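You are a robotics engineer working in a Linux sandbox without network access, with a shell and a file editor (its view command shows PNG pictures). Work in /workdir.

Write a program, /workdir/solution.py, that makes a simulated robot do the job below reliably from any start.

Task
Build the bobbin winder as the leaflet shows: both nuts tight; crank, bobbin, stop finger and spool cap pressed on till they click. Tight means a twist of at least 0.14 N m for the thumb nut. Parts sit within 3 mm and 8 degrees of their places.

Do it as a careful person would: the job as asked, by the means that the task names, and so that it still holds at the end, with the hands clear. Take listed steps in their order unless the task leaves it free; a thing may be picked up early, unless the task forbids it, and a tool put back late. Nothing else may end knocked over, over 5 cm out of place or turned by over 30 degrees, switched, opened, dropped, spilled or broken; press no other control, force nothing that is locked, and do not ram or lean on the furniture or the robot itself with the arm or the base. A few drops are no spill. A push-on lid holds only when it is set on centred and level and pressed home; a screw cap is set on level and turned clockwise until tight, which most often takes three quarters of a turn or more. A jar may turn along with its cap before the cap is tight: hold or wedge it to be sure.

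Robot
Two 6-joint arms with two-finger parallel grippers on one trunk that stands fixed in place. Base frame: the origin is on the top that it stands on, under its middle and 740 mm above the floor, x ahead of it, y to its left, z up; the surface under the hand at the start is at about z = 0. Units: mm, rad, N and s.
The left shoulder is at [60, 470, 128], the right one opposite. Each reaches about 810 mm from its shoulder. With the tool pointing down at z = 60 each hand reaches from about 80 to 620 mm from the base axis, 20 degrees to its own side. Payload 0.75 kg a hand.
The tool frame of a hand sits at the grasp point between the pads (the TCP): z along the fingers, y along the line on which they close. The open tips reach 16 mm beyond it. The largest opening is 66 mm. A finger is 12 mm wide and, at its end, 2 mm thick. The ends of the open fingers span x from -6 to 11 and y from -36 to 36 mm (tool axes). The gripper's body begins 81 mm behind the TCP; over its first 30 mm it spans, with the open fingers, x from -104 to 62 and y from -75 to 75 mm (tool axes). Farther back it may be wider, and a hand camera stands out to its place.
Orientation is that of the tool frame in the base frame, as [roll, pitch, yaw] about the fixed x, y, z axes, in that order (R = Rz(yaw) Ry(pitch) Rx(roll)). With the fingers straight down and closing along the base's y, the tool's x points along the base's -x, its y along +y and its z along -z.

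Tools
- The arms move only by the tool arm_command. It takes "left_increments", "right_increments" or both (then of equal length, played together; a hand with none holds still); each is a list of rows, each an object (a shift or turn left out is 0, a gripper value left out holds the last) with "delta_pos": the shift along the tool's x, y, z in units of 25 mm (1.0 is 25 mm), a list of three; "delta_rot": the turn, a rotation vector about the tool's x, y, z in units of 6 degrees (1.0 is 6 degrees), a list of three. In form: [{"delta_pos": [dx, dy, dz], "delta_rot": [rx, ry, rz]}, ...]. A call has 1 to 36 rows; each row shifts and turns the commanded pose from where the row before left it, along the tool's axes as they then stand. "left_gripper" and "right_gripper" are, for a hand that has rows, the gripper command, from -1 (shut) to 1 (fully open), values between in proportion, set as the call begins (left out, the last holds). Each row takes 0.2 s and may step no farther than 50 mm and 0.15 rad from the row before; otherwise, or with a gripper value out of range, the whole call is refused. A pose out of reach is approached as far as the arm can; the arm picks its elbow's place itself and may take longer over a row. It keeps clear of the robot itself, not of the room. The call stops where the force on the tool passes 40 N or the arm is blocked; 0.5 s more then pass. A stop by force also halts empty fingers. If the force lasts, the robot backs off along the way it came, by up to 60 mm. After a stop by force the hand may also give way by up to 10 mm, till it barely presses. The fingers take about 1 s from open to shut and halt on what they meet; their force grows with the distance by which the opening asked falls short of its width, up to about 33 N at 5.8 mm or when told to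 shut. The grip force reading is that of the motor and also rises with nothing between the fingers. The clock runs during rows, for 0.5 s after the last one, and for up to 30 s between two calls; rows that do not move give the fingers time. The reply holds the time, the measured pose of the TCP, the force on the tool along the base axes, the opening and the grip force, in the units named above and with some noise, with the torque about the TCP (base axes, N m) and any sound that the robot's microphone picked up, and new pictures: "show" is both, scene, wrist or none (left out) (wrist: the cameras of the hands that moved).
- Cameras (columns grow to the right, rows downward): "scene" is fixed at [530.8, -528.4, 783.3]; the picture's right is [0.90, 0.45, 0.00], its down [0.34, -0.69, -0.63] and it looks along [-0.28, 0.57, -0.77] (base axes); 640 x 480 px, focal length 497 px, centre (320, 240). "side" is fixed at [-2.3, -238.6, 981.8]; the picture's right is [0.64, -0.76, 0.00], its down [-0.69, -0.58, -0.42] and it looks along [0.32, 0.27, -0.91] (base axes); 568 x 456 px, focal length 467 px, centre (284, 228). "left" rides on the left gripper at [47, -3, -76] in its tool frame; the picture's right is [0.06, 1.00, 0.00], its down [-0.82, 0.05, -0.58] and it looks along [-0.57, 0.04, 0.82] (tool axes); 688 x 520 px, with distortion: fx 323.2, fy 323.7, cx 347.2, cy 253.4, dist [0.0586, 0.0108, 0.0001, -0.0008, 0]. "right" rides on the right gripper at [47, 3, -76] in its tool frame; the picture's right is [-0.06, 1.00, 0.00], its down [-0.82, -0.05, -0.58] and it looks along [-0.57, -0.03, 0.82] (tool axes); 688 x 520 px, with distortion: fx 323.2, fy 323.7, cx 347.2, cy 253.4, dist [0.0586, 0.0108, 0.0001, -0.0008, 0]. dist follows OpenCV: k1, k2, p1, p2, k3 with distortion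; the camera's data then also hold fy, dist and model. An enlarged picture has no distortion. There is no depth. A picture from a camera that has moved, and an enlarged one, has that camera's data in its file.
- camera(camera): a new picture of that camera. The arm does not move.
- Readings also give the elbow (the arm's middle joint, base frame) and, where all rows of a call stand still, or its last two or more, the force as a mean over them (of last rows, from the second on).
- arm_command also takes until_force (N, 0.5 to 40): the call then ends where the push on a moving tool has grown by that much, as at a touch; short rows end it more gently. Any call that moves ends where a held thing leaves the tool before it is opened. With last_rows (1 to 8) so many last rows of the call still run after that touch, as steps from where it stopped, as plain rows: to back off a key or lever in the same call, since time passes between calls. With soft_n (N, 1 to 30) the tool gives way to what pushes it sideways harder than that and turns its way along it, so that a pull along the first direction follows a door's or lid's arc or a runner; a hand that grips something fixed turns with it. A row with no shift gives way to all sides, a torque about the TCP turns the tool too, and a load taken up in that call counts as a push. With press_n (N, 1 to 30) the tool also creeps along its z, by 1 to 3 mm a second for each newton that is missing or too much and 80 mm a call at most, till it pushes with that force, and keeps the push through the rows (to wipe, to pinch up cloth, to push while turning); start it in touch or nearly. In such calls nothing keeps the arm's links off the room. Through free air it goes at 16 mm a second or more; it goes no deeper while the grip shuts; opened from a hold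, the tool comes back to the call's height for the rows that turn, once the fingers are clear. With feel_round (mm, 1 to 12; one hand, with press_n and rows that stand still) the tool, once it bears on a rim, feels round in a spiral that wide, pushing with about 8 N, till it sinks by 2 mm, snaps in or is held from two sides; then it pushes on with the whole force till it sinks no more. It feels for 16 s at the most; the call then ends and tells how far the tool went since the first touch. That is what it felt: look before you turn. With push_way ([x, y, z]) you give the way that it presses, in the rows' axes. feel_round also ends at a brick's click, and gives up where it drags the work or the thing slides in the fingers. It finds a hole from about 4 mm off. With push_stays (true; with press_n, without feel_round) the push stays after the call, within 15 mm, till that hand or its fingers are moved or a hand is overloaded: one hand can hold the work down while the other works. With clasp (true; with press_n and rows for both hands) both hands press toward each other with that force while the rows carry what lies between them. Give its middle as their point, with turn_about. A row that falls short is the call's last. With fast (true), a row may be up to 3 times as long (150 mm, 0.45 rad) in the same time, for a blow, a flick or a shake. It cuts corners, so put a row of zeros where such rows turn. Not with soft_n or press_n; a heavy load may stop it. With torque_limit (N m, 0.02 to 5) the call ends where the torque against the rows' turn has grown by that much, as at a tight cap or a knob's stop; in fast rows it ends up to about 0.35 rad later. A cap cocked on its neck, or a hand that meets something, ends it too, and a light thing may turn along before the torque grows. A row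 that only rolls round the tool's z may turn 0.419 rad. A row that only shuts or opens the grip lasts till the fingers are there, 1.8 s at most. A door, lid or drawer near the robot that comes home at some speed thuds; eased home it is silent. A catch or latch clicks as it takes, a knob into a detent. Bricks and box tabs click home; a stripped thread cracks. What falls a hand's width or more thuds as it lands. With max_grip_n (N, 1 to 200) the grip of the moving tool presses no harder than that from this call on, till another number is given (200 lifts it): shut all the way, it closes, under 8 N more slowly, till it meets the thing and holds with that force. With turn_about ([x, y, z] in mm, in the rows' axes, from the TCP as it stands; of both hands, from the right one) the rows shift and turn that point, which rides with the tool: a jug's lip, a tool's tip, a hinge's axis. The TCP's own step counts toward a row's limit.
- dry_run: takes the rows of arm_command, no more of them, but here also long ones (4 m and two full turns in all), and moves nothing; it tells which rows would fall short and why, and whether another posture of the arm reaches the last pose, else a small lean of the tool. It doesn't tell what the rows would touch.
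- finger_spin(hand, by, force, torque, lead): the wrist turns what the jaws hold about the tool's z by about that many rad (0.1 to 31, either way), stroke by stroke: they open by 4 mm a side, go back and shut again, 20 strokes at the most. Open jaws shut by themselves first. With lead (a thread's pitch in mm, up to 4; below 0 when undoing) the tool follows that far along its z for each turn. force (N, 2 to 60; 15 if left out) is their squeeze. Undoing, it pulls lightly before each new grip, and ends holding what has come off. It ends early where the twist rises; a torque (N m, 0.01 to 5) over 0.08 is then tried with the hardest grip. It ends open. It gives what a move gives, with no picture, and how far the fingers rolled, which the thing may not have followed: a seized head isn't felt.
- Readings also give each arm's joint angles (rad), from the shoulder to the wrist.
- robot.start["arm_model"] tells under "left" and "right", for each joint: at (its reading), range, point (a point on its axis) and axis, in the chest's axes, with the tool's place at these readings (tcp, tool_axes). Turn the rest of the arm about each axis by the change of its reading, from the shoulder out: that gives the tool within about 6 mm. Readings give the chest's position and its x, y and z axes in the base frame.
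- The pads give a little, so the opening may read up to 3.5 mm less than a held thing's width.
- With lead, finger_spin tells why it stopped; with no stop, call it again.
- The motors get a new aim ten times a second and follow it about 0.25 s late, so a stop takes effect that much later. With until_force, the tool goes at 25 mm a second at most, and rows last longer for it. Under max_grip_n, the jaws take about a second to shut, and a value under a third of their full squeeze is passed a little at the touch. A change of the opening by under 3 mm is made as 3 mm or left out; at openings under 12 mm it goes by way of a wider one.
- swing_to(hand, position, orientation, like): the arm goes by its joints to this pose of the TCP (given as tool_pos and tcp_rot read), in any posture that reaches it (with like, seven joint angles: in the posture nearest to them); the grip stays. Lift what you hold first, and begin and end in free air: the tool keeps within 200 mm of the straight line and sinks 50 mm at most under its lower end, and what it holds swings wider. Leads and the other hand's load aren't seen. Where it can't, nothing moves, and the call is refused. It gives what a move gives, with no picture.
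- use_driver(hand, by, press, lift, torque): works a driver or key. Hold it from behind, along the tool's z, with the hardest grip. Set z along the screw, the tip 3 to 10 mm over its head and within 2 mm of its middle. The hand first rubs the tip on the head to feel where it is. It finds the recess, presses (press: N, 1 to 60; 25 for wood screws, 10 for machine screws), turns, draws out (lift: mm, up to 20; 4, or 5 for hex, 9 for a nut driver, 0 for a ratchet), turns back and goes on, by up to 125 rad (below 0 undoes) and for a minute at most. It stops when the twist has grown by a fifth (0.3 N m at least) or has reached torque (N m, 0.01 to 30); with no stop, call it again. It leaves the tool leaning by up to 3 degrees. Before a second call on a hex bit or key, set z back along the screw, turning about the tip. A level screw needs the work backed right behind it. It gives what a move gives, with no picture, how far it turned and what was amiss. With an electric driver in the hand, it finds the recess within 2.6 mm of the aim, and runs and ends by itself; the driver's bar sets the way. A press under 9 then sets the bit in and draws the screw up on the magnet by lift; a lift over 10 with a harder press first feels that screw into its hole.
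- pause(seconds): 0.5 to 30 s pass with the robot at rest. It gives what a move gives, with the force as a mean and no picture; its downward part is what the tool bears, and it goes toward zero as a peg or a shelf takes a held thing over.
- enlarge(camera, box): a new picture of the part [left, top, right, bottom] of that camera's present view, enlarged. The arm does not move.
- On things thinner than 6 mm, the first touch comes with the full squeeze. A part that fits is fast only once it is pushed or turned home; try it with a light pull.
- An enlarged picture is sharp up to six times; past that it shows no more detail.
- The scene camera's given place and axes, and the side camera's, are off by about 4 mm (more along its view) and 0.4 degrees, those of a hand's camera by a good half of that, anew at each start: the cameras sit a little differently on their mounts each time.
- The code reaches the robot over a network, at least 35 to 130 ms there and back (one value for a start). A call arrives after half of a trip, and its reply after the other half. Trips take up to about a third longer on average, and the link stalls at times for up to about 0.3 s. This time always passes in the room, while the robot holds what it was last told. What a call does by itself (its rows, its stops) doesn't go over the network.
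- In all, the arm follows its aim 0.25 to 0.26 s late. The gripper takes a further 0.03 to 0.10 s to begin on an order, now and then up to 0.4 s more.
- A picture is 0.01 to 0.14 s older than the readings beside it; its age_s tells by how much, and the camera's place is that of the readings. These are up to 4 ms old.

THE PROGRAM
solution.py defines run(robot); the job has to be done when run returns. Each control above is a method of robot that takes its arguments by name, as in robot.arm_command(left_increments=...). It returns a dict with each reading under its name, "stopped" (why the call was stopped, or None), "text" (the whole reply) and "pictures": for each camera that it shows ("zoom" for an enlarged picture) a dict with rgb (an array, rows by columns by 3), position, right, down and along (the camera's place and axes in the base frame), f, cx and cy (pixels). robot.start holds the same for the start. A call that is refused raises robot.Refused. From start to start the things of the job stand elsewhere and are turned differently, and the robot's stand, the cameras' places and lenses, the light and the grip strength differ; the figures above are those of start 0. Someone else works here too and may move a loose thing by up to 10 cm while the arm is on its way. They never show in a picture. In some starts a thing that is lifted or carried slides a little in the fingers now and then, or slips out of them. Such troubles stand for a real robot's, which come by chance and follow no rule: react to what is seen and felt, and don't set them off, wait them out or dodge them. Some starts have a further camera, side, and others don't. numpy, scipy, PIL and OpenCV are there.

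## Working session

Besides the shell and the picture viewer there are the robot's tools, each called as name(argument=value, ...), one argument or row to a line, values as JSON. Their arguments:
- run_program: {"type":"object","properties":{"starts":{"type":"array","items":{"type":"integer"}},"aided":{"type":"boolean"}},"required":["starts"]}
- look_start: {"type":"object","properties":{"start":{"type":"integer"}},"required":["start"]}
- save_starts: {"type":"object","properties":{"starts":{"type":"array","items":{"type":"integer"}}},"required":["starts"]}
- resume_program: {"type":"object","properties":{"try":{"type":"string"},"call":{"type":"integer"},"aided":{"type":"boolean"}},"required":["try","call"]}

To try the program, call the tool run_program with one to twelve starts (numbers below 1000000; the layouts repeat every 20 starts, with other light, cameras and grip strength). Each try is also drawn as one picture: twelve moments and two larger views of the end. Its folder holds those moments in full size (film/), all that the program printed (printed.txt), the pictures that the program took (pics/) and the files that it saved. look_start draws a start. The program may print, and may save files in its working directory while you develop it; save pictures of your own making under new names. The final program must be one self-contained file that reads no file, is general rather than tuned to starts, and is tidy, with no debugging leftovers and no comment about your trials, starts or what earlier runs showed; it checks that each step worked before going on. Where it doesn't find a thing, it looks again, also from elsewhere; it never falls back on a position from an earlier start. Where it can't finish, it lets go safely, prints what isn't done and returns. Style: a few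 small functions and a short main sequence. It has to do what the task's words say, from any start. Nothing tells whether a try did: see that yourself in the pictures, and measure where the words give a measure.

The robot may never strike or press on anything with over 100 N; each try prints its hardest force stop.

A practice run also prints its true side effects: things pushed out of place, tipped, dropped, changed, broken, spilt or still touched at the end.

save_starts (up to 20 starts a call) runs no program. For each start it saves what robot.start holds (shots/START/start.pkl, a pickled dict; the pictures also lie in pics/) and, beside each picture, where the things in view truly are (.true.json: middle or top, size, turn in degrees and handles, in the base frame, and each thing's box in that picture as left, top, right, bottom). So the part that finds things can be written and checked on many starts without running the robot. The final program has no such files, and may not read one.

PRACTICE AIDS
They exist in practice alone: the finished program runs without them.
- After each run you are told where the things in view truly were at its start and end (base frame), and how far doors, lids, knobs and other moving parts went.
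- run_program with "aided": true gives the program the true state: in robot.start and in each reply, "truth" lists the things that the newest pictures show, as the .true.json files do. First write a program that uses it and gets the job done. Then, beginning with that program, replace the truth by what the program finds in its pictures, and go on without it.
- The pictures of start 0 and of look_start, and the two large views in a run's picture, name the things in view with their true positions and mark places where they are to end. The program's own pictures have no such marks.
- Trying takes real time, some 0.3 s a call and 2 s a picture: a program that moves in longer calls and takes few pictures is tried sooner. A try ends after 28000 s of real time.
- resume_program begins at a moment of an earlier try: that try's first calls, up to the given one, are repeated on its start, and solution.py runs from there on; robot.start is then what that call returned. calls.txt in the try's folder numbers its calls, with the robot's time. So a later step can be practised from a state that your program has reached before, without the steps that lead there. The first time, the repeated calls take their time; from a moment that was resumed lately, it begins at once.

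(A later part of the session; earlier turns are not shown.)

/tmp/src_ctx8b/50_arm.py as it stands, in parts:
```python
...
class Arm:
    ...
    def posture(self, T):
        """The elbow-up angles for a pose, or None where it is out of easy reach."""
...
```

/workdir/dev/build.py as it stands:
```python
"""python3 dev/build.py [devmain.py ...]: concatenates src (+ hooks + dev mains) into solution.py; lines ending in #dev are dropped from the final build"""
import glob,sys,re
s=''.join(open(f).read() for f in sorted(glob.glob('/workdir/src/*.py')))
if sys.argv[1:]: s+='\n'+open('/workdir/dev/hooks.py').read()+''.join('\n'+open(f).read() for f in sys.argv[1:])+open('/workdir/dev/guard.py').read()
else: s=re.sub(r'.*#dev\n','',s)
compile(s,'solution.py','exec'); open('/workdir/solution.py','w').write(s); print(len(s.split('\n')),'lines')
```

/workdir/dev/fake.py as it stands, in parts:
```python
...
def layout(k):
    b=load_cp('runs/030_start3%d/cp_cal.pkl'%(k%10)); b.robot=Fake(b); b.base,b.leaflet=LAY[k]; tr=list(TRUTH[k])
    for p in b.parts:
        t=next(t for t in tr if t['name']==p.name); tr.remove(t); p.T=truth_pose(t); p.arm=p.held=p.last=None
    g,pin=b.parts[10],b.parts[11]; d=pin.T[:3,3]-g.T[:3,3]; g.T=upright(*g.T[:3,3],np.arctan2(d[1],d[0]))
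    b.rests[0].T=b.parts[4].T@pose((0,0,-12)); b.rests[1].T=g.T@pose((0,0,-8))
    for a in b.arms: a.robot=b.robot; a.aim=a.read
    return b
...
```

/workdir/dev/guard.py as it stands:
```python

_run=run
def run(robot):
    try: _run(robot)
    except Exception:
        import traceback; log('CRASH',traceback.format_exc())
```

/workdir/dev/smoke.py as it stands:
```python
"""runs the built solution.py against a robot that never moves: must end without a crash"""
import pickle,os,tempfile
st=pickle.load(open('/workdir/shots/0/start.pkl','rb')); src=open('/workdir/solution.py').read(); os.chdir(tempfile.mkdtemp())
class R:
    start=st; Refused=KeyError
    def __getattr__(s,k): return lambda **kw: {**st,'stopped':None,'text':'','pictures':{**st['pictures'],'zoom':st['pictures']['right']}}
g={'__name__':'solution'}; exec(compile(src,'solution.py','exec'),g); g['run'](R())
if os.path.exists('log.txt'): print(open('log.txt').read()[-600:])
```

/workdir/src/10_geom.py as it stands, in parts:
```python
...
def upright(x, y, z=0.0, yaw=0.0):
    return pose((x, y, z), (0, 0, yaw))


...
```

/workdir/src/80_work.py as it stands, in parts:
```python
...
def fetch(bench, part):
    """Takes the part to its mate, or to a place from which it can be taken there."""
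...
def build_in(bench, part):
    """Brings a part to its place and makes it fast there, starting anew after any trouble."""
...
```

```bash
cd /workdir && cat src/50_arm.py src/55_bench.py
```

```text
# ------------------------------------------------------------------ the arms

JOINTS = [0, 1, 3, 4, 5, 6]
STIFFNESS = np.array([43, 265, 227, 10, 37, 10])  # of the joints, in proportion
DOWN = np.diag([-1.0, 1.0, -1.0])
TIP = np.array([2.7, 0.0, 16.2])
# A finger's corners with the hand shut: near and far at the tip, far and near at the root, and
# outside at the tip.
FINGER = np.array([(7.4, 0, 16.3), (-2, -0.1, 16.1), (-18.3, 4.6, -29), (15.6, 19.1, -21.9),
                   (7.9, 3.1, 15.1)])


class Trouble(Exception):
    """A step did not work, and may be tried again."""


class Failure(Exception):
    """The job cannot be finished."""


def hand_at(tip, yaw, lean=0.0, roll=0.0):
    """The hand's pose with its fingertips at a point. At yaw 0 its camera looks along x; a
    positive lean points the fingers back, a positive roll to the left."""
    turn = Rotation.from_euler("ZXY", (yaw, roll, lean)).as_matrix()
    return pose(tip, turn @ DOWN) @ pose(-TIP)


def fingers(width):
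    return [(FINGER + (0, width / 2, 0)) * (1, side, 1) for side in (1, -1)]


def row(T, step):
    """The row of a command that nudges the hand on from T."""
    shift, turn = step.reshape(2, 3) @ T[:3, :3]
    return {"delta_pos": (shift / 25).tolist(), "delta_rot": (turn / np.radians(6)).tolist()}


class Arm:
    """One arm. q holds its true joint angles, aim the angles that the robot was last told, and
    root the step from where the robot reckons the arm to stand to where it does."""

    def __init__(self, robot, side):
        start, model = robot.start, robot.start["arm_model"][side]
        chest = pose(start["chest position"], np.transpose(start["chest axes"]))
        self.robot, self.side, self.sign = robot, side, 1 if side == "left" else -1
        self.zero, self.limits = np.array(model["at"])[JOINTS], np.array(model["range"])[JOINTS]
        self.points = apply(chest, model["point"])[JOINTS]
        self.axes = unit(np.array(model["axis"])[JOINTS] @ chest[:3, :3].T)
        tool_axes = Rotation.from_matrix(np.transpose(model["tool_axes"])).as_matrix()
        self.tool = chest @ pose(model["tcp"], tool_axes)
        self.shoulder, self.spin = self.points[1], np.sign(self.axes[5] @ self.tool[:3, 2])
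        self.offsets, self.trim, self.read = np.zeros(6), np.zeros((2, 6)), self.zero
        self.root, self.clicked, self.adrift = np.eye(4), False, False
        self.note(start)
        self.aim = self.read
        view = View(start["pictures"][side])
        self.given_mount = inv(self.hand) @ view.T
        self.mount = self.find_mount(view)

    def chain(self, q):
        """The hand's pose at these angles, and its step for each joint's turn."""
        T, points, axes = self.root, [], []
        for point, axis, angle in zip(self.points, self.axes, q - self.zero):
            points.append(apply(T, point))
            axes.append(T[:3, :3] @ axis)
            turn = cv2.Rodrigues(axis * angle)[0]
            T = T @ pose(point - turn @ point, turn)
        T = T @ self.tool
        return T, np.c_[np.cross(axes, T[:3, 3] - points), axes].T

    def solve(self, T, q):
        """The angles near q that bring the hand to T, or as near as they can."""
        lever = np.array([1, 1, 1, 200, 200, 200])
        for _ in range(25):
            now, slope = self.chain(q)
            miss, slope = gap(T, now) * lever, slope * lever[:, None]
            if np.abs(miss).max() < 0.01:
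                break
            step = np.linalg.solve(slope.T @ slope + 4 * np.eye(6), slope.T @ miss)
            q = q + step * min(1, 0.4 / np.abs(step).max())
        return q

    def posture(self, T):
        """The elbow-up angles for a pose, or None where it is out of easy reach."""
        was, out = self.tool[:2, 3] - self.shoulder[:2], apply(T, (0, 0, -200))[:2] - self.shoulder[:2]
        swing = wrap(np.arctan2(out[1], out[0]) - np.arctan2(was[1], was[0])) * self.axes[0, 2]
        q = np.array([wrap(self.zero[0] + swing), 0.2, 1.3, 0, 1.6, 0])
        q[5] = wrap(yaw_of(T) - yaw_of(self.chain(q)[0])) * self.axes[5, 2]
        q = self.solve(T, q)
        q[5] = wrap(q[5])
        free = np.minimum(q - self.limits[:, 0], self.limits[:, 1] - q).min() > 0.1
        easy = q[1] > -0.6 and q[2] > 0.3 and q[4] > 0.3 and abs(q[3]) < 1.5
        return q if free and easy and norm(gap(T, self.chain(q)[0])) < 0.1 else None

    @property
    def q(self):
        return self.read + self.offsets

    @property
    def hand(self):
        return self.chain(self.q)[0]

    @property
    def tips(self):
        return apply(self.hand, TIP)

    @property
    def parked(self):
        return self.hand[1, 3] * self.sign > 350 and self.hand[2, 3] > 150

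    def note(self, reply):
        """Takes in the readings of a reply."""
        self.reply, self.width = reply, reply[f"{self.side}_width"]
        self.force = np.array(reply[f"{self.side}_ft_force"])
        self.twist = reply[f"{self.side}_ft_torque"][2]
        self.clicked |= any(sound in reply.get("text", "") for sound in ("snap", "click"))
        turn = Rotation.from_euler("xyz", reply[f"{self.side}_tcp_rot"]).as_matrix()
        self.read = self.solve(self.root @ pose(reply[f"{self.side}_tool_pos"], turn),
                               np.array(reply[f"{self.side}_joint angles"])[JOINTS])
        if "out of reach" in reply.get("text", ""):
            self.aim, self.adrift = self.read - self.lag(self.q, 0), True
            log('   SHORT', self.robot.n, [l for l in reply['text'].split('\n') if 'out of reach' in l])  #dev
        if reply.get("stopped"):
            self.aim = self.read

    def sync(self):
        """Tells the robot afresh, in free air, where the hand is to be."""
        aim = self.read - self.lag(self.q, 0)
        T = inv(self.root) @ self.chain(aim)[0]
        self.note(self.robot.swing_to(
            hand=self.side, position=T[:3, 3].tolist(), like=np.insert(aim, 2, 0).tolist(),
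            orientation=Rotation.from_matrix(T[:3, :3]).as_euler("xyz").tolist()))
        self.aim, self.adrift = aim, False

    def lag(self, q, way):
        """How far friction and weight keep each joint from its aim as it moves up or down."""
        reach = norm(apply(self.chain(q)[0], (0, 0, -100))[:2] - self.shoulder[:2])
        rising, falling = self.trim + 1e-3 * np.array([[-3, 2, -2, -3.5, -3, -3.5],
                                                       [3, 0.08 * reach, 12, 3.5, 4, 3.5]])
        return (rising + falling) / 2 + way * (rising - falling) / 2

    def follow(self, path, free=True, **options):
        """Drives the joints along a path, each led by its lag. Long free moves teach the lag."""
        aims, last, way, run = [], self.q, np.zeros(6), np.zeros(6)
        for q in path:
            step = np.where(np.abs(q - last) > 1e-3, q - last, 0)
            run = np.where(step * way < 0, 0, run) + np.abs(step)
            way, last = np.where(step, np.sign(step), way), last + step
            for to in [q] if aims else [self.q, q]:
                aims.append(np.where(way, to - self.offsets - self.lag(to, way), self.aim))
        self.send(aims, **options)
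        if free and self.adrift:
            self.sync()
        elif free:
            miss = np.clip(self.q - path[-1], -0.01, 0.01) * (run > 0.015)
            self.trim += miss * (0.25 + 0.15 * np.array([way, -way]))

    def rest(self, **options):
        """Eases the shoulder and the elbow, so that the hand stays where it is."""
        eased = self.read - self.lag(self.q, 0)
        self.send([np.r_[self.aim[0], eased[1:3], self.aim[3:]]], **options)

    def hover(self, T, point, height, tolerance):
        """Comes to rest at a height from which the shoulder alone brings a point of the hand to
        its place at T. The joints stick and slip, so each is run up anew till it stops right."""
        q = self.solve(T, self.q)
        arc = np.eye(6)[1] / self.chain(q)[1][2, 1]
        self.follow([q + arc * (height + above) for above in (8, 8, 5, 2, 0)])
        self.rest()
        runs, tried = np.array([0.011, 0, 0, 0, 0.024, 0.014]), np.zeros(6, bool)
        for _ in range(12):
            hand, slope = self.chain(self.q)
            slope[:3] += np.cross(slope[3:].T, hand[:3, :3] @ point).T
            slope = slope[[0, 1, 2, 5]] * [[1], [1], [1], [50]] * [1, 1, 0, 0, 1, 1]
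            miss = np.r_[apply(T, point) - apply(hand, point), 50 * gap(T, hand)[5]]
            step = np.linalg.solve(slope.T @ slope + np.diag([400, 400, 1, 1, 900, 100]), slope.T @ miss)
            step *= min(1, 0.03 / max(np.abs(step).max(), 1e-9))
            off = (norm(slope * step, axis=0) > tolerance) & (runs > 0)
            VERBOSE and log('      hover z %.1f' % (hand[2, 3] - T[2, 3]), (norm(slope, axis=0) * step)[[0, 4, 5]])  #dev
            if not off.any():
                return
            aim = np.where(tried, self.aim + 0.6 * step, self.read + step - self.lag(self.q, 1))
            aim, tried = np.where(off, aim, self.aim), tried | off
            self.send([aim - share * runs * off for share in (1, 1, 0.5, 0.2, 0)])

    def sink(self, z, slack=0.8, firmest=5):
        """Lowers the hand by the shoulder alone to a height, and tells whether it got there.
        Where something holds it up, its aim goes at most firmest mm beyond it."""
        arc = np.eye(6)[1] / self.chain(self.q)[1][2, 1]
        beyond = 0
        while self.hand[2, 3] > z + slack and beyond < firmest:
            was = self.hand[2, 3]
            step = min(was - z + beyond, firmest + 3 - 1.5 * min(beyond, 2))
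            start = np.where(arc, self.read - self.lag(self.q, 1), self.aim)
            self.send([start - arc * step * share for share in (0.2, 0.5, 0.8, 1, 1)])
            beyond = max(step - (was - self.hand[2, 3]), beyond + 0.5 * (was - self.hand[2, 3] < 0.5))
            VERBOSE and log('      sink left %.1f beyond %.1f' % (self.hand[2, 3] - z, beyond), self.force)  #dev
        return self.hand[2, 3] <= z + slack

    def press(self, force):
        """Pushes straight down, ever harder, till it hears a click or pushes with that force."""
        slope = self.chain(self.q)[1]
        rise = slope[2] + np.cross(slope[3:].T, self.tips - self.hand[:3, 3])[:, 2]
        way = rise / STIFFNESS / (rise @ (rise / STIFFNESS))
        for _ in range(10):
            step = np.clip((force - self.force[2]) / 3.5, 1.5, 9)
            self.send([self.aim - way * step * share for share in (0.3, 0.6, 1, 1, 1)], may_stop=True)
            log('      press z %.1f' % apply(self.hand, TIP)[2], self.force, (self.read - self.aim) * 1e3, self.width)  #dev
            if self.clicked or self.reply["stopped"] or self.force[2] > force:
                return

    def send(self, aims, may_stop=False, **options):
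        """Sends the aims as rows, in as many calls as they need."""
        rows, last = [], self.chain(self.aim)[0]
        for T in (self.chain(aim)[0] for aim in aims):
            step = gap(T, last)
            count = int(max(norm(step[:3]) / 48, norm(step[3:]) / 0.145)) + 1
            for _ in range(count):
                rows.append(row(last, step / count))
                last = nudged(last, step / count)
        self.aim = aims[-1]
        for first in range(0, len(rows), 36):
            self.note(self.robot.arm_command(
                **{f"{self.side}_increments": rows[first:first + 36]}, **options))
            if self.reply["stopped"] and not may_stop:
                raise Trouble(self.reply["stopped"])

    def admits(self, T):
        """Whether the robot lets the hand come to T, and a little nearer to its own shoulder."""
        inward = (self.shoulder - T[:3, 3]) * (1, 1, 0)
        if norm(inward) > 260:
            return True
        q = self.solve(pose(6 * unit(inward)) @ T, self.posture(T)) - self.offsets
        poses = [self.chain(self.aim + share * (q - self.aim))[0] for share in np.linspace(0, 1, 5)]
        rows = [row(a, gap(b, a)) for a, b in zip(poses, poses[1:])]
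        return "body" not in self.robot.dry_run(**{f"{self.side}_increments": rows})["text"]

    def line(self, q, T, pace=30):
        """Angles that take the hand from q straight to T."""
        start, end = self.chain(q)[0], self.posture(T)
        if end is None:
            raise Trouble("out of reach")
        count = int(max(norm(T[:3, 3] - start[:3, 3]) / pace, np.abs(end - q).max() / 0.12)) + 1
        path = [q]
        for share in np.arange(1, count + 1) / count:
            turn = self.chain(q + share * (end - q))[0][:3, :3]
            path.append(self.solve(pose(start[:3, 3] + share * (T - start)[:3, 3], turn), path[-1]))
        return path[1:]

    def go(self, *poses, pace=30, **options):
        path = [self.q]
        for T in poses:
            path += self.line(path[-1], T, pace)
        self.follow(path[1:], **options)

    def rise(self, height, pace=6):
        """Lifts the hand straight up, as far as the arm allows."""
        path = [self.q]
        for share in np.linspace(0, 1, int(abs(height) / pace) + 2)[1:]:
            q = self.solve(lifted(self.hand, share * height), path[-1])
            path.append(q if q[1] > -0.9 and q[2] > 0.15 else path[-1])
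        self.follow(path[1:], free=False)

    def grip(self, width, force=200):
        self.send([self.aim], max_grip_n=force, **{f"{self.side}_gripper": width / 33 - 1})

    @property
    def wrist(self):
        """How far the wrist is turned clockwise, as the hand sees it."""
        return self.spin * self.q[5]

    def roll(self, angle, pace=0.4, **options):
        """Turns the wrist alone, and tells whether it was stopped."""
        count = int(abs(angle) / pace) + 1
        rows = [{"delta_rot": [0, 0, angle / count / np.radians(6)]}] * count
        self.aim = self.aim + np.eye(6)[5] * self.spin * angle
        self.note(self.robot.arm_command(**{f"{self.side}_increments": rows}, **options))
        return bool(self.reply["stopped"])

    def find_mount(self, view):
        """The camera's true pose in the hand, from where it sees the fingers."""
        view.T = self.given_mount
        rows = np.vstack([segment(corners[a], corners[b], 1.5)[1:-1]
                          for corners in fingers(self.width) for a, b in ((0, 1), (1, 2), (4, 3))])
        fit = fit_edges([view], lambda _, T: moved(T, rows), np.eye(4), leeway(4, 0.2),
                        (4, 3, 2, 1, 0.5, 0.3), view.eye)
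        return inv(fit.T) @ view.T

    def view(self, picture):
        """A picture of this hand's camera, blind where the fingers are."""
        view, blind = View(picture), np.zeros(picture["rgb"].shape[:2], np.uint8)
        self.read = self.solve(self.root @ view.T @ inv(self.given_mount), self.read)
        view.T = self.mount
        for (near, far, far_root, root, outer), side in zip(fingers(self.width), (60, -60)):
            corners = [far, near, outer, root, root + (1, side, 0), far_root + (0, side, -25),
                       1.45 * far_root - 0.45 * far]
            rim = np.linspace(corners, np.roll(corners, -1, 0), 6, axis=1).reshape(-1, 3)
            cv2.fillPoly(blind, [view.pixels(rim).round().astype(np.int32)], 1)
        view.blind = cv2.dilate(blind, np.ones((int(view.f[0] / 130) * 2 + 3,) * 2)) > 0
        view.T = self.hand @ self.mount
        return view

    def look(self):
        self.rest(show="wrist")
        return self.view(self.reply["pictures"][self.side])

    def zoom(self, view, points):
        """An enlarged picture of the part of a wide view that holds these points."""
        pixels = np.clip(view.pixels(points), 0, view.size)
        low, high = pixels.min(0), pixels.max(0)
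        size = view.size * np.clip(((high - low + 24) / view.size).max(), 1 / 6, 0.9)
        corner = np.clip((low + high - size) / 2, 0, view.size - size)
        box = np.r_[corner, corner + size].astype(int).tolist()
        return self.view(self.robot.enlarge(camera=self.side, box=box)["pictures"]["zoom"])

    def viewpoint(self, target, distance, *turn):
        """The pose from which the camera has a point in the clear upper part of its picture."""
        T = hand_at((0, 0, 0), *turn)
        return pose(target - apply(T @ self.mount, distance * unit(np.array([0, -0.45, 1])))) @ T

# ------------------------------------------------------------------ keeping clear of things

FIXTURES = [Solid([(51, 0), (51, 48), (47, 48), (47, 65), (34, 65), (34, 85)]), block(0, 0, 28, 28, 0, 105),
            *(Solid([(28, 0), (28, z + 20)], 24 - 0.3 * z) for z in range(100, 520, 20)),
            *(Solid([(108, 0), (108, 22), (72, 22), (72, 90), (45, 90), (45, 500)], 60, y)
              for y in (470, -470))]
LEAFLET = [block(89 + z / 4, 0, 89 - z / 4, 212, 0, z + 14) for z in range(0, 266, 14)]
# Layers of the gripper's body: back, front, half width, place along the tool, points across.
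BODY = [(42, 68, 14, -64, 4), (-28, 40, 75, -78, 12), (-28, 40, 75, -108, 3), (-110, -28, 26, -95, 10),
        (-110, 38, 26, -138, 3), (-38, 38, 38, -180, 2), (-38, 38, 38, -230, 2)]
CELL, GRID_FROM, GRID_SIZE = 2, np.array([-300, -800]), (600, 800)


def hand_cloud(width):
    """Points on the fingers and on the underside of the gripper's body."""
    z = np.r_[16:-22:-3, -22:-81:-8]
    far, near, inner, outer = (np.interp(-z, (-16, 22, 48), ends) for ends in
                               ((-2, -16, -30), (8, 16, 33), (0, 4, 5), (3, 19, 26)))
    finger = np.vstack([np.c_[x, y + width / 2, z] for x in np.linspace(far, near, 4) for y in (inner, outer)])
    body = [(x, y, z) for back, front, half, z, count in BODY
            for x in np.linspace(back, front, count) for y in np.linspace(-half, half, 2 * count)]
    return np.vstack([finger, finger * (1, -1, 1), body])


class Relief:
    """How high things stand on the table, each widened by a margin."""

    def __init__(self, things, margin):
        patches = []
        for shape, T in things:
            for solid in shape:
                for span in zip(solid.profile, solid.profile[1:]):
                    points = apply(T, cloud([solid._replace(profile=span)], 4 + 30 * (solid.hx > 30)))
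                    cells = ((points[:, 1::-1] - GRID_FROM[::-1]) / CELL).round().astype(np.int32)
                    patches.append((points[:, 2].max(), cv2.convexHull(cells)))
        grid = np.zeros(GRID_SIZE, np.float32)
        for top, hull in sorted(patches, key=lambda patch: patch[0]):
            cv2.fillConvexPoly(grid, hull, float(top))
        size = 2 * int(margin / CELL) + 1
        self.grid = cv2.dilate(grid, cv2.getStructuringElement(cv2.MORPH_ELLIPSE, (size, size)))

    def depth(self, points):
        """How far the points would have to rise to be clear."""
        cells = np.clip(((points[:, :2] - GRID_FROM) / CELL).round(), 0, np.subtract(GRID_SIZE, 1))
        return (self.grid[tuple(cells.astype(int).T)] - points[:, 2]).max()


def within_reach(arm, T):
    """T, shifted toward or away from the shoulder where the arm could not get there."""
    wrist = apply(T, (0, 0, -200)) - arm.shoulder
    out = norm(wrist[:2])
    limits = min(0.95 * wrist[2], 260), np.sqrt(max(598 ** 2 - wrist[2] ** 2, 0))
    return pose(np.r_[wrist[:2] * (np.clip(out, *limits) / out - 1), 0]) @ T


def route(arm, stops, relief, points, headroom):
    """Poses along straight lines through the stops, raised over what stands in the way."""
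    path = [arm.q]
    for T in stops:
        path += arm.line(path[-1], T, 12)
    poses = [arm.chain(q)[0] for q in path]
    level = np.array([T[2, 3] for T in poses])
    need = level + [max(relief.depth(apply(T, points)) + headroom, 0) for T in poses]
    need = np.where(need > level, need, 0)
    need = np.maximum(level, np.maximum(need, np.maximum(np.r_[need[1:], 0], np.r_[0, need[:-1]])))
    need = np.minimum(np.maximum.accumulate(need), np.maximum.accumulate(need[::-1])[::-1])
    return path, [pose((0, 0, rise)) @ T for T, rise in zip(poses, need - level)], need.max()


def best_route(arm, T, things, points):
    """The lowest route to T, straight or by the middle of the arm's side, with all the margin it can have."""
    vias = [pose((250, 230 * arm.sign, 76), turn[:3, :3]) for turn in (arm.hand, T)]
    vias = [via for via in vias if arm.posture(via) is not None]
    for margin in (12, 6, 0):
        relief = Relief(things, margin)
        ways = [route(arm, [T], relief, points, 14)]
        if ways[0][2] > max(T[2, 3], arm.hand[2, 3], 190) + 10:
            ways += [route(arm, [via, T], relief, points, 14) for via in vias]
        seeds, poses, top = min(ways, key=lambda way: way[2])
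        if top < max(T[2, 3] + 50, arm.hand[2, 3] + 50, 300):
            return seeds, poses
    raise Trouble("no way there")


def travel(arm, T, things, load=np.zeros((0, 3)), **options):
    """Takes the hand to T, over or round the things. load holds points in the hand's frame."""
    seeds, poses = best_route(arm, T, things, np.vstack([hand_cloud(arm.width), load]))
    poses = [arm.hand] + [within_reach(arm, raised) for raised in poses] + [T]
    seeds = [seeds[0]] + seeds + [seeds[-1]]
    steps = [gap(b, a) for a, b in zip(poses, poses[1:])]
    clock = np.r_[0, np.cumsum([max(norm(s[:3]) / 25, norm(s[3:]) / 0.12, 1e-6) for s in steps])]
    path = []
    for tick in np.linspace(0, clock[-1], int(clock[-1]) + 2)[1:]:
        k = min(np.searchsorted(clock, tick), len(steps)) - 1
        share = (tick - clock[k]) / (clock[k + 1] - clock[k])
        path.append(arm.solve(nudged(poses[k], share * steps[k]), seeds[k]))
    arm.follow(path, **options)
```

```bash
cd /workdir && export OMP_NUM_THREADS=1 && cat dev/m_slip.py dev/m_drop.py dev/m_none.py; cat dev/fake.py | head -80; (time python3 -W ignore dev/fake.py 8 17) 2>&1 | tail -20
```

```text
# dev: lets parts fall early in the carry, to practise the recovery
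_travel=travel; SLIP={}
def travel(arm,T,things,load=np.zeros((0,3)),**o):
    part=SLIP.get('part')
    if not len(load) or part is None: return _travel(arm,T,things,load,**o)
    SLIP['part']=None; keep=arm.follow; got=[]
    arm.follow=lambda path,**k: got.extend(path)
    _travel(arm,T,things,load); del arm.follow
    n=min(SLIP['rng'].integers(3,7),len(got)-2)
    if n>0: arm.follow(got[:n])
    arm.follow(got[max(n,0):n+3],**{arm.side+'_gripper':(arm.width+12)/33-1})
    log('DROPPED',part.name,bench_.robot.n,arm.tips,'in base frame',apply(inv(bench_.base),arm.tips)); raise Trouble('dropped')
NEEDS={8:0,2:1,7:3,5:4,6:4,12:11,13:11,14:13}
def build(bench):
    global bench_; bench_=bench
    if bench.base is None:
        for arm in bench.arms: park(arm)
        bench.base, bench.leaflet = calibrate(bench.arms)
        survey(bench); checkpoint(bench,'found')
    SLIP['rng']=rng=np.random.default_rng(int(abs(bench.base[0,3])*1000)); failed=[]
    for k,part in enumerate(bench.parts):
        if part.fitted or k==6 or NEEDS.get(k) in failed:
            if not part.fitted: failed.append(k)
            continue
        SLIP['part']=part if rng.random()<.6 else None; dropped=SLIP['part'] is not None
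        try: build_in(bench,part); dropped and log('RECOVERED',part.name)
        except Failure as e:
            log('FAILED',part.name,e); failed.append(k); print('lost',part.name,e)
            SLIP['part']=None
            for a in bench.arms: attempt(withdraw,bench,a)
            part.arm=part.held=None
            if part.T is None: part.T=pose((900,0,0)); part.rest=None
        checkpoint(bench,str(k))
# dev: lets parts fall on purpose, to practise the recovery
DROPS={3:.8,4:0,10:0,11:0,12:0,13:.8,9:1.2,7:1.3}
_pick=pick
def pick(bench,part,plan):
    _pick(bench,part,plan); k=bench.parts.index(part); arm=plan.arm
    if k in DROPS and plan.seated:
        tilt=DROPS.pop(k); place=free_places(bench,part,arm)
        place=min(place[::2],key=lambda p:norm(p-part.T[:3,3])+3*max(110-Relief.far(bench,p),0))
        T=pose(gap(pose(place),part.T)[:3]*(1,1,0))@arm.hand
        if tilt:
            ways=[nudged(lifted(T,25),np.r_[0,0,0,s*tilt*T[:3,i]],apply(T,TIP)) for i in(0,1) for s in(1,-1)]
            ways=[W for W in ways if arm.posture(W) is not None and Relief(bench.things(part),4).depth(apply(W,hand_cloud(40)))<-3]
            T=ways[0] if ways else T
        travel(arm,T,bench.things(part),apply(part.held,part.points))
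        arm.grip(min(arm.width+14,66)); log('DROPPED',part.name,bench.robot.n,arm.tips); raise Trouble('dropped')
def far(bench,p): return min(norm((apply(T,cloud(s,20))-p)[:,:2],axis=1).min() for s,T in bench.things()[1:])
Relief.far=staticmethod(far)
def build(bench):
    if bench.base is None:
        for arm in bench.arms: park(arm)
        bench.base, bench.leaflet = calibrate(bench.arms)
        survey(bench); checkpoint(bench,'found')
    for k in(3,4,7,9,10,11,12,13):
        part=bench.parts[k]
        try: build_in(bench,part)
        except Failure as e:
            log('FAILED',e); attempt(withdraw,bench,part.arm or bench.arms[0]); part.arm=part.held=None
            if part.T is None: part.fitted=True
        checkpoint(bench,str(k))
"""Smoke test: runs solution.py's code on a kinematic stand-in with the pictures' results made up."""
exec(open('dev/lib.py').read())
exec(open('dev/hooks.py').read().split('def log')[0])
import builtins
def checkpoint(*a,**k): pass
class Fake:
    Refused=KeyError
    def __init__(s,b): s.start=pickle.load(open('shots/0/start.pkl','rb')); s.b=b; s.T={a.side:inv(a.root)@a.chain(a.read)[0] for a in b.arms}; s.w=dict(left=66,right=66); s.q={a.side:a.read for a in b.arms}; s.n=0; s.clock=0; s.text=''
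    def out(s,stopped=None):
        s.n+=1; o=dict(stopped=stopped,text=s.text,pictures=dict(s.start['pictures'])); s.text=''
        for a in s.b.arms:
            T=s.T[a.side]; s.q[a.side]=a.solve(a.root@T,s.q[a.side])
            o.update({a.side+k:v for k,v in{'_width':s.w[a.side],'_ft_force':[0,0,0],'_ft_torque':[0,0,.3],'_tcp_rot':Rotation.from_matrix(T[:3,:3]).as_euler('xyz'),'_tool_pos':T[:3,3],'_joint angles':np.insert(s.q[a.side],2,0)}.items()})
        return o
    def arm_command(s,**k):
        for a in s.b.arms:
            for r in k.get(a.side+'_increments',[]):
                s.T[a.side]=s.T[a.side]@pose(np.array(r.get('delta_pos',(0,0,0)))*25,np.array(r['delta_rot'])*np.radians(6)); s.q[a.side]=a.solve(a.root@s.T[a.side],s.q[a.side]); s.clock+=.2
            if a.side+'_gripper' in k:
                s.w[a.side]=(k[a.side+'_gripper']+1)*33
                if s.w[a.side]<1: s.w[a.side]=next((p.hold.width-1 for p in s.b.parts if p.arm is a),0)
        s.clock+=.5
        return s.out('torque' if 'torque_limit' in k else None)
    def dry_run(s,**k): return dict(text='')
    def swing_to(s,hand,position,orientation,like): s.T[hand]=pose(position,Rotation.from_euler('xyz',orientation).as_matrix()); return s.out()
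Arm.lag=lambda s,q,way: np.zeros(6)
Arm.look=lambda s: s.rest()
_press=Arm.press
def press(s,f): s.clicked=True
Arm.press=press
def sight_part(*a): pass
def sight_held(*a): pass
def sight_base(b,*a): return b.base,None
def sight_mate(*a): return np.eye(4)
def sight_seated(b,arm,p): return b.base@p.seat,np.zeros(6)
def log(*a):
    if a[0] in('TROUBLE',) or a[0]=='PLAN' and (not isinstance(a[4],str) or not a[5].endswith(('lean 0','lean -0'))): print('   ',*a)
exec('def truth_pose'+open('dev/hooks.py').read().split('def truth_pose')[1].split('JL=')[0])
LAY=pickle.load(open('dev/layouts.pkl','rb'))
def layout(k):
    b=load_cp('runs/030_start3%d/cp_cal.pkl'%(k%10)); b.robot=Fake(b); b.base,b.leaflet=LAY[k]; tr=list(TRUTH[k])
    for p in b.parts:
        t=next(t for t in tr if t['name']==p.name); tr.remove(t); p.T=truth_pose(t); p.arm=p.held=p.last=None
    g,pin=b.parts[10],b.parts[11]; d=pin.T[:3,3]-g.T[:3,3]; g.T=upright(*g.T[:3,3],np.arctan2(d[1],d[0]))
    b.rests[0].T=b.parts[4].T@pose((0,0,-12)); b.rests[1].T=g.T@pose((0,0,-8))
    for a in b.arms: a.robot=b.robot; a.aim=a.read
    return b
if __name__=='__main__':
  for k in map(int,sys.argv[1:]):
    b=layout(k); t=time.time(); print('layout',k,b.base[:2,3])
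    try:
        for p in b.parts: build_in(b,p)
    except Failure as e: print('FAIL',e)
    try: [withdraw(b,a) for a in b.arms]
    except Trouble as e: print('WITHDRAW',e)
    print('  calls',b.robot.n,'clock %.0f'%b.robot.clock,'cpu %.0f'%(time.time()-t),flush=True)
layout 8 [124.99 -66.84]
    PLAN thumb nut right 172 [ 180.   -220.     -0.69] yaw 21 75 lean 5
    PLAN crank right 280 [ 260.  -300.     8.8] yaw 75 45 lean 90
    PLAN crank right 303 [ 240.  -280.    -0.5] yaw 45 180 lean 43
  calls 513 clock 650 cpu 18
layout 17 [220.    80.95]
    PLAN thumb nut right 168 [120.    60.    -0.69] yaw 53 90 lean -0
    PLAN crank right 276 [320.  -80.    8.8] yaw 222 132 lean 90
    PLAN crank right 299 [100.  -60.   -0.5] yaw 312 180 lean 43
    PLAN crank right 320 seated yaw 90 90 lean 9
    PLAN stop finger left 351 seated yaw 29 0 lean 17
    PLAN spool cap right 473 [120.   60.   -0.4] yaw 47 90 lean -0
  calls 534 clock 681 cpu 22

real	0m39.938s
user	0m39.582s
sys	0m0.344s
```

```bash
cd /workdir && export OMP_NUM_THREADS=1 && cat dev/t_plan.py; (time python3 -W ignore dev/t_plan.py 3 1 2 17) 2>&1 | tail -20
```

```text
"""random displacements of each part by up to 100 mm: is there a plan?"""
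__name__='x'
exec(open('dev/fake.py').read())
rng=np.random.default_rng(int(sys.argv[1])); bad=n=0
def log(*a): pass
for k in map(int,sys.argv[2:]):
  for rep in range(2):
    b=layout(k)
    for p in b.parts:
        T0=p.T
        if not p.rest:
            R=Relief(b.things(p),12)
            for _ in range(50):
                a=rng.uniform(0,6.3); T=nudged(T0,np.r_[np.array([np.cos(a),np.sin(a),0])*rng.uniform(60,100),0,0,rng.uniform(-.5,.5)])
                if R.depth(apply(T,p.points)*(1,1,0))<=0 and -30<T[0,3]<520 and abs(T[1,3])<560: p.T=T; break
        at=p.T[:2,3].round(); n+=1
        try:
            import io,contextlib
            with contextlib.redirect_stdout(io.StringIO()) as o: build_in(b,p)
            if o.getvalue(): print(k,at,o.getvalue().split('\n')[0])
        except Failure as e: print(k,'FAIL',at,e,o.getvalue().split('\n')[0],flush=True); bad+=1; p.fitted=True; p.arm=None
print(bad,'of',n)
17 FAIL [ 87. 329.] the spindle could not be fitted spindle: out of reach
1 of 90

real	2m29.426s
user	2m28.927s
sys	0m0.464s
```

```bash
cd /workdir && export OMP_NUM_THREADS=1 && cat > /tmp/t8.py <<'EOF'
__name__='x'
exec(open('dev/fake.py').read())
import traceback
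b=layout(17)
for p in b.parts[:3]: p.fitted=True
p=b.parts[3]; print(p.T[:3,3]); p.T=upright(87,329,0)
try:
    fetch(b,p)
except Trouble: traceback.print_exc()
print(p.plan.arm.side, p.plan.seated, p.plan.goal[:3,3])
EOF
python3 -W ignore /tmp/t8.py 2>&1 | tail -30
```

```text
[ 81. 259.   0.]
left True [-14.   23.9  18. ]
```

```bash
cd /workdir && export OMP_NUM_THREADS=1 && cat > /tmp/t8.py <<'EOF'
__name__='x'
exec(open('dev/fake.py').read())
import traceback
for dx in (-.5,0,.5):
 for dy in (-.5,.5):
  b=layout(17)
  for p in b.parts[:3]: build_in(b,p)
  p=b.parts[3]; p.T=upright(87+dx,329+dy,0)
  try:
    fetch(b,p)
  except Trouble: print(traceback.format_exc()[-900:])
  print(p.plan.arm.side, p.plan.seated, p.plan.goal[:3,3], p.plan.arm.posture(p.T@p.plan.grasp))
EOF
python3 -W ignore /tmp/t8.py 2>&1 | tail -60
```

```text
left True [-14.   23.9  18. ] [ 1.38 -0.42  2.76  0.    0.81  0.59]
left True [-14.   23.9  18. ] [ 1.38 -0.43  2.76  0.    0.81  0.59]
left True [-14.   23.9  18. ] [ 1.37 -0.42  2.76  0.    0.81  0.59]
left True [-14.   23.9  18. ] [ 1.37 -0.43  2.76  0.    0.81  0.58]
left True [-14.   23.9  18. ] [ 1.37 -0.42  2.76  0.    0.81  0.58]
left True [-14.   23.9  18. ] [ 1.37 -0.43  2.76  0.    0.81  0.58]
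```

```bash
cd /workdir && export OMP_NUM_THREADS=1 && python3 dev/build.py dev/m_slip.py && python3 -W ignore dev/smoke.py | head -3
```

```text
1968 lines
Stopped: the base was not found
Not fitted: drive wheel, idler hub, rubber tyre, spindle, bridge plate, thumb nut, thumb nut, bobbin, crank, stop finger, thread guide, spool pin, felt pad, thread spool, spool cap
START 14:39:33
```

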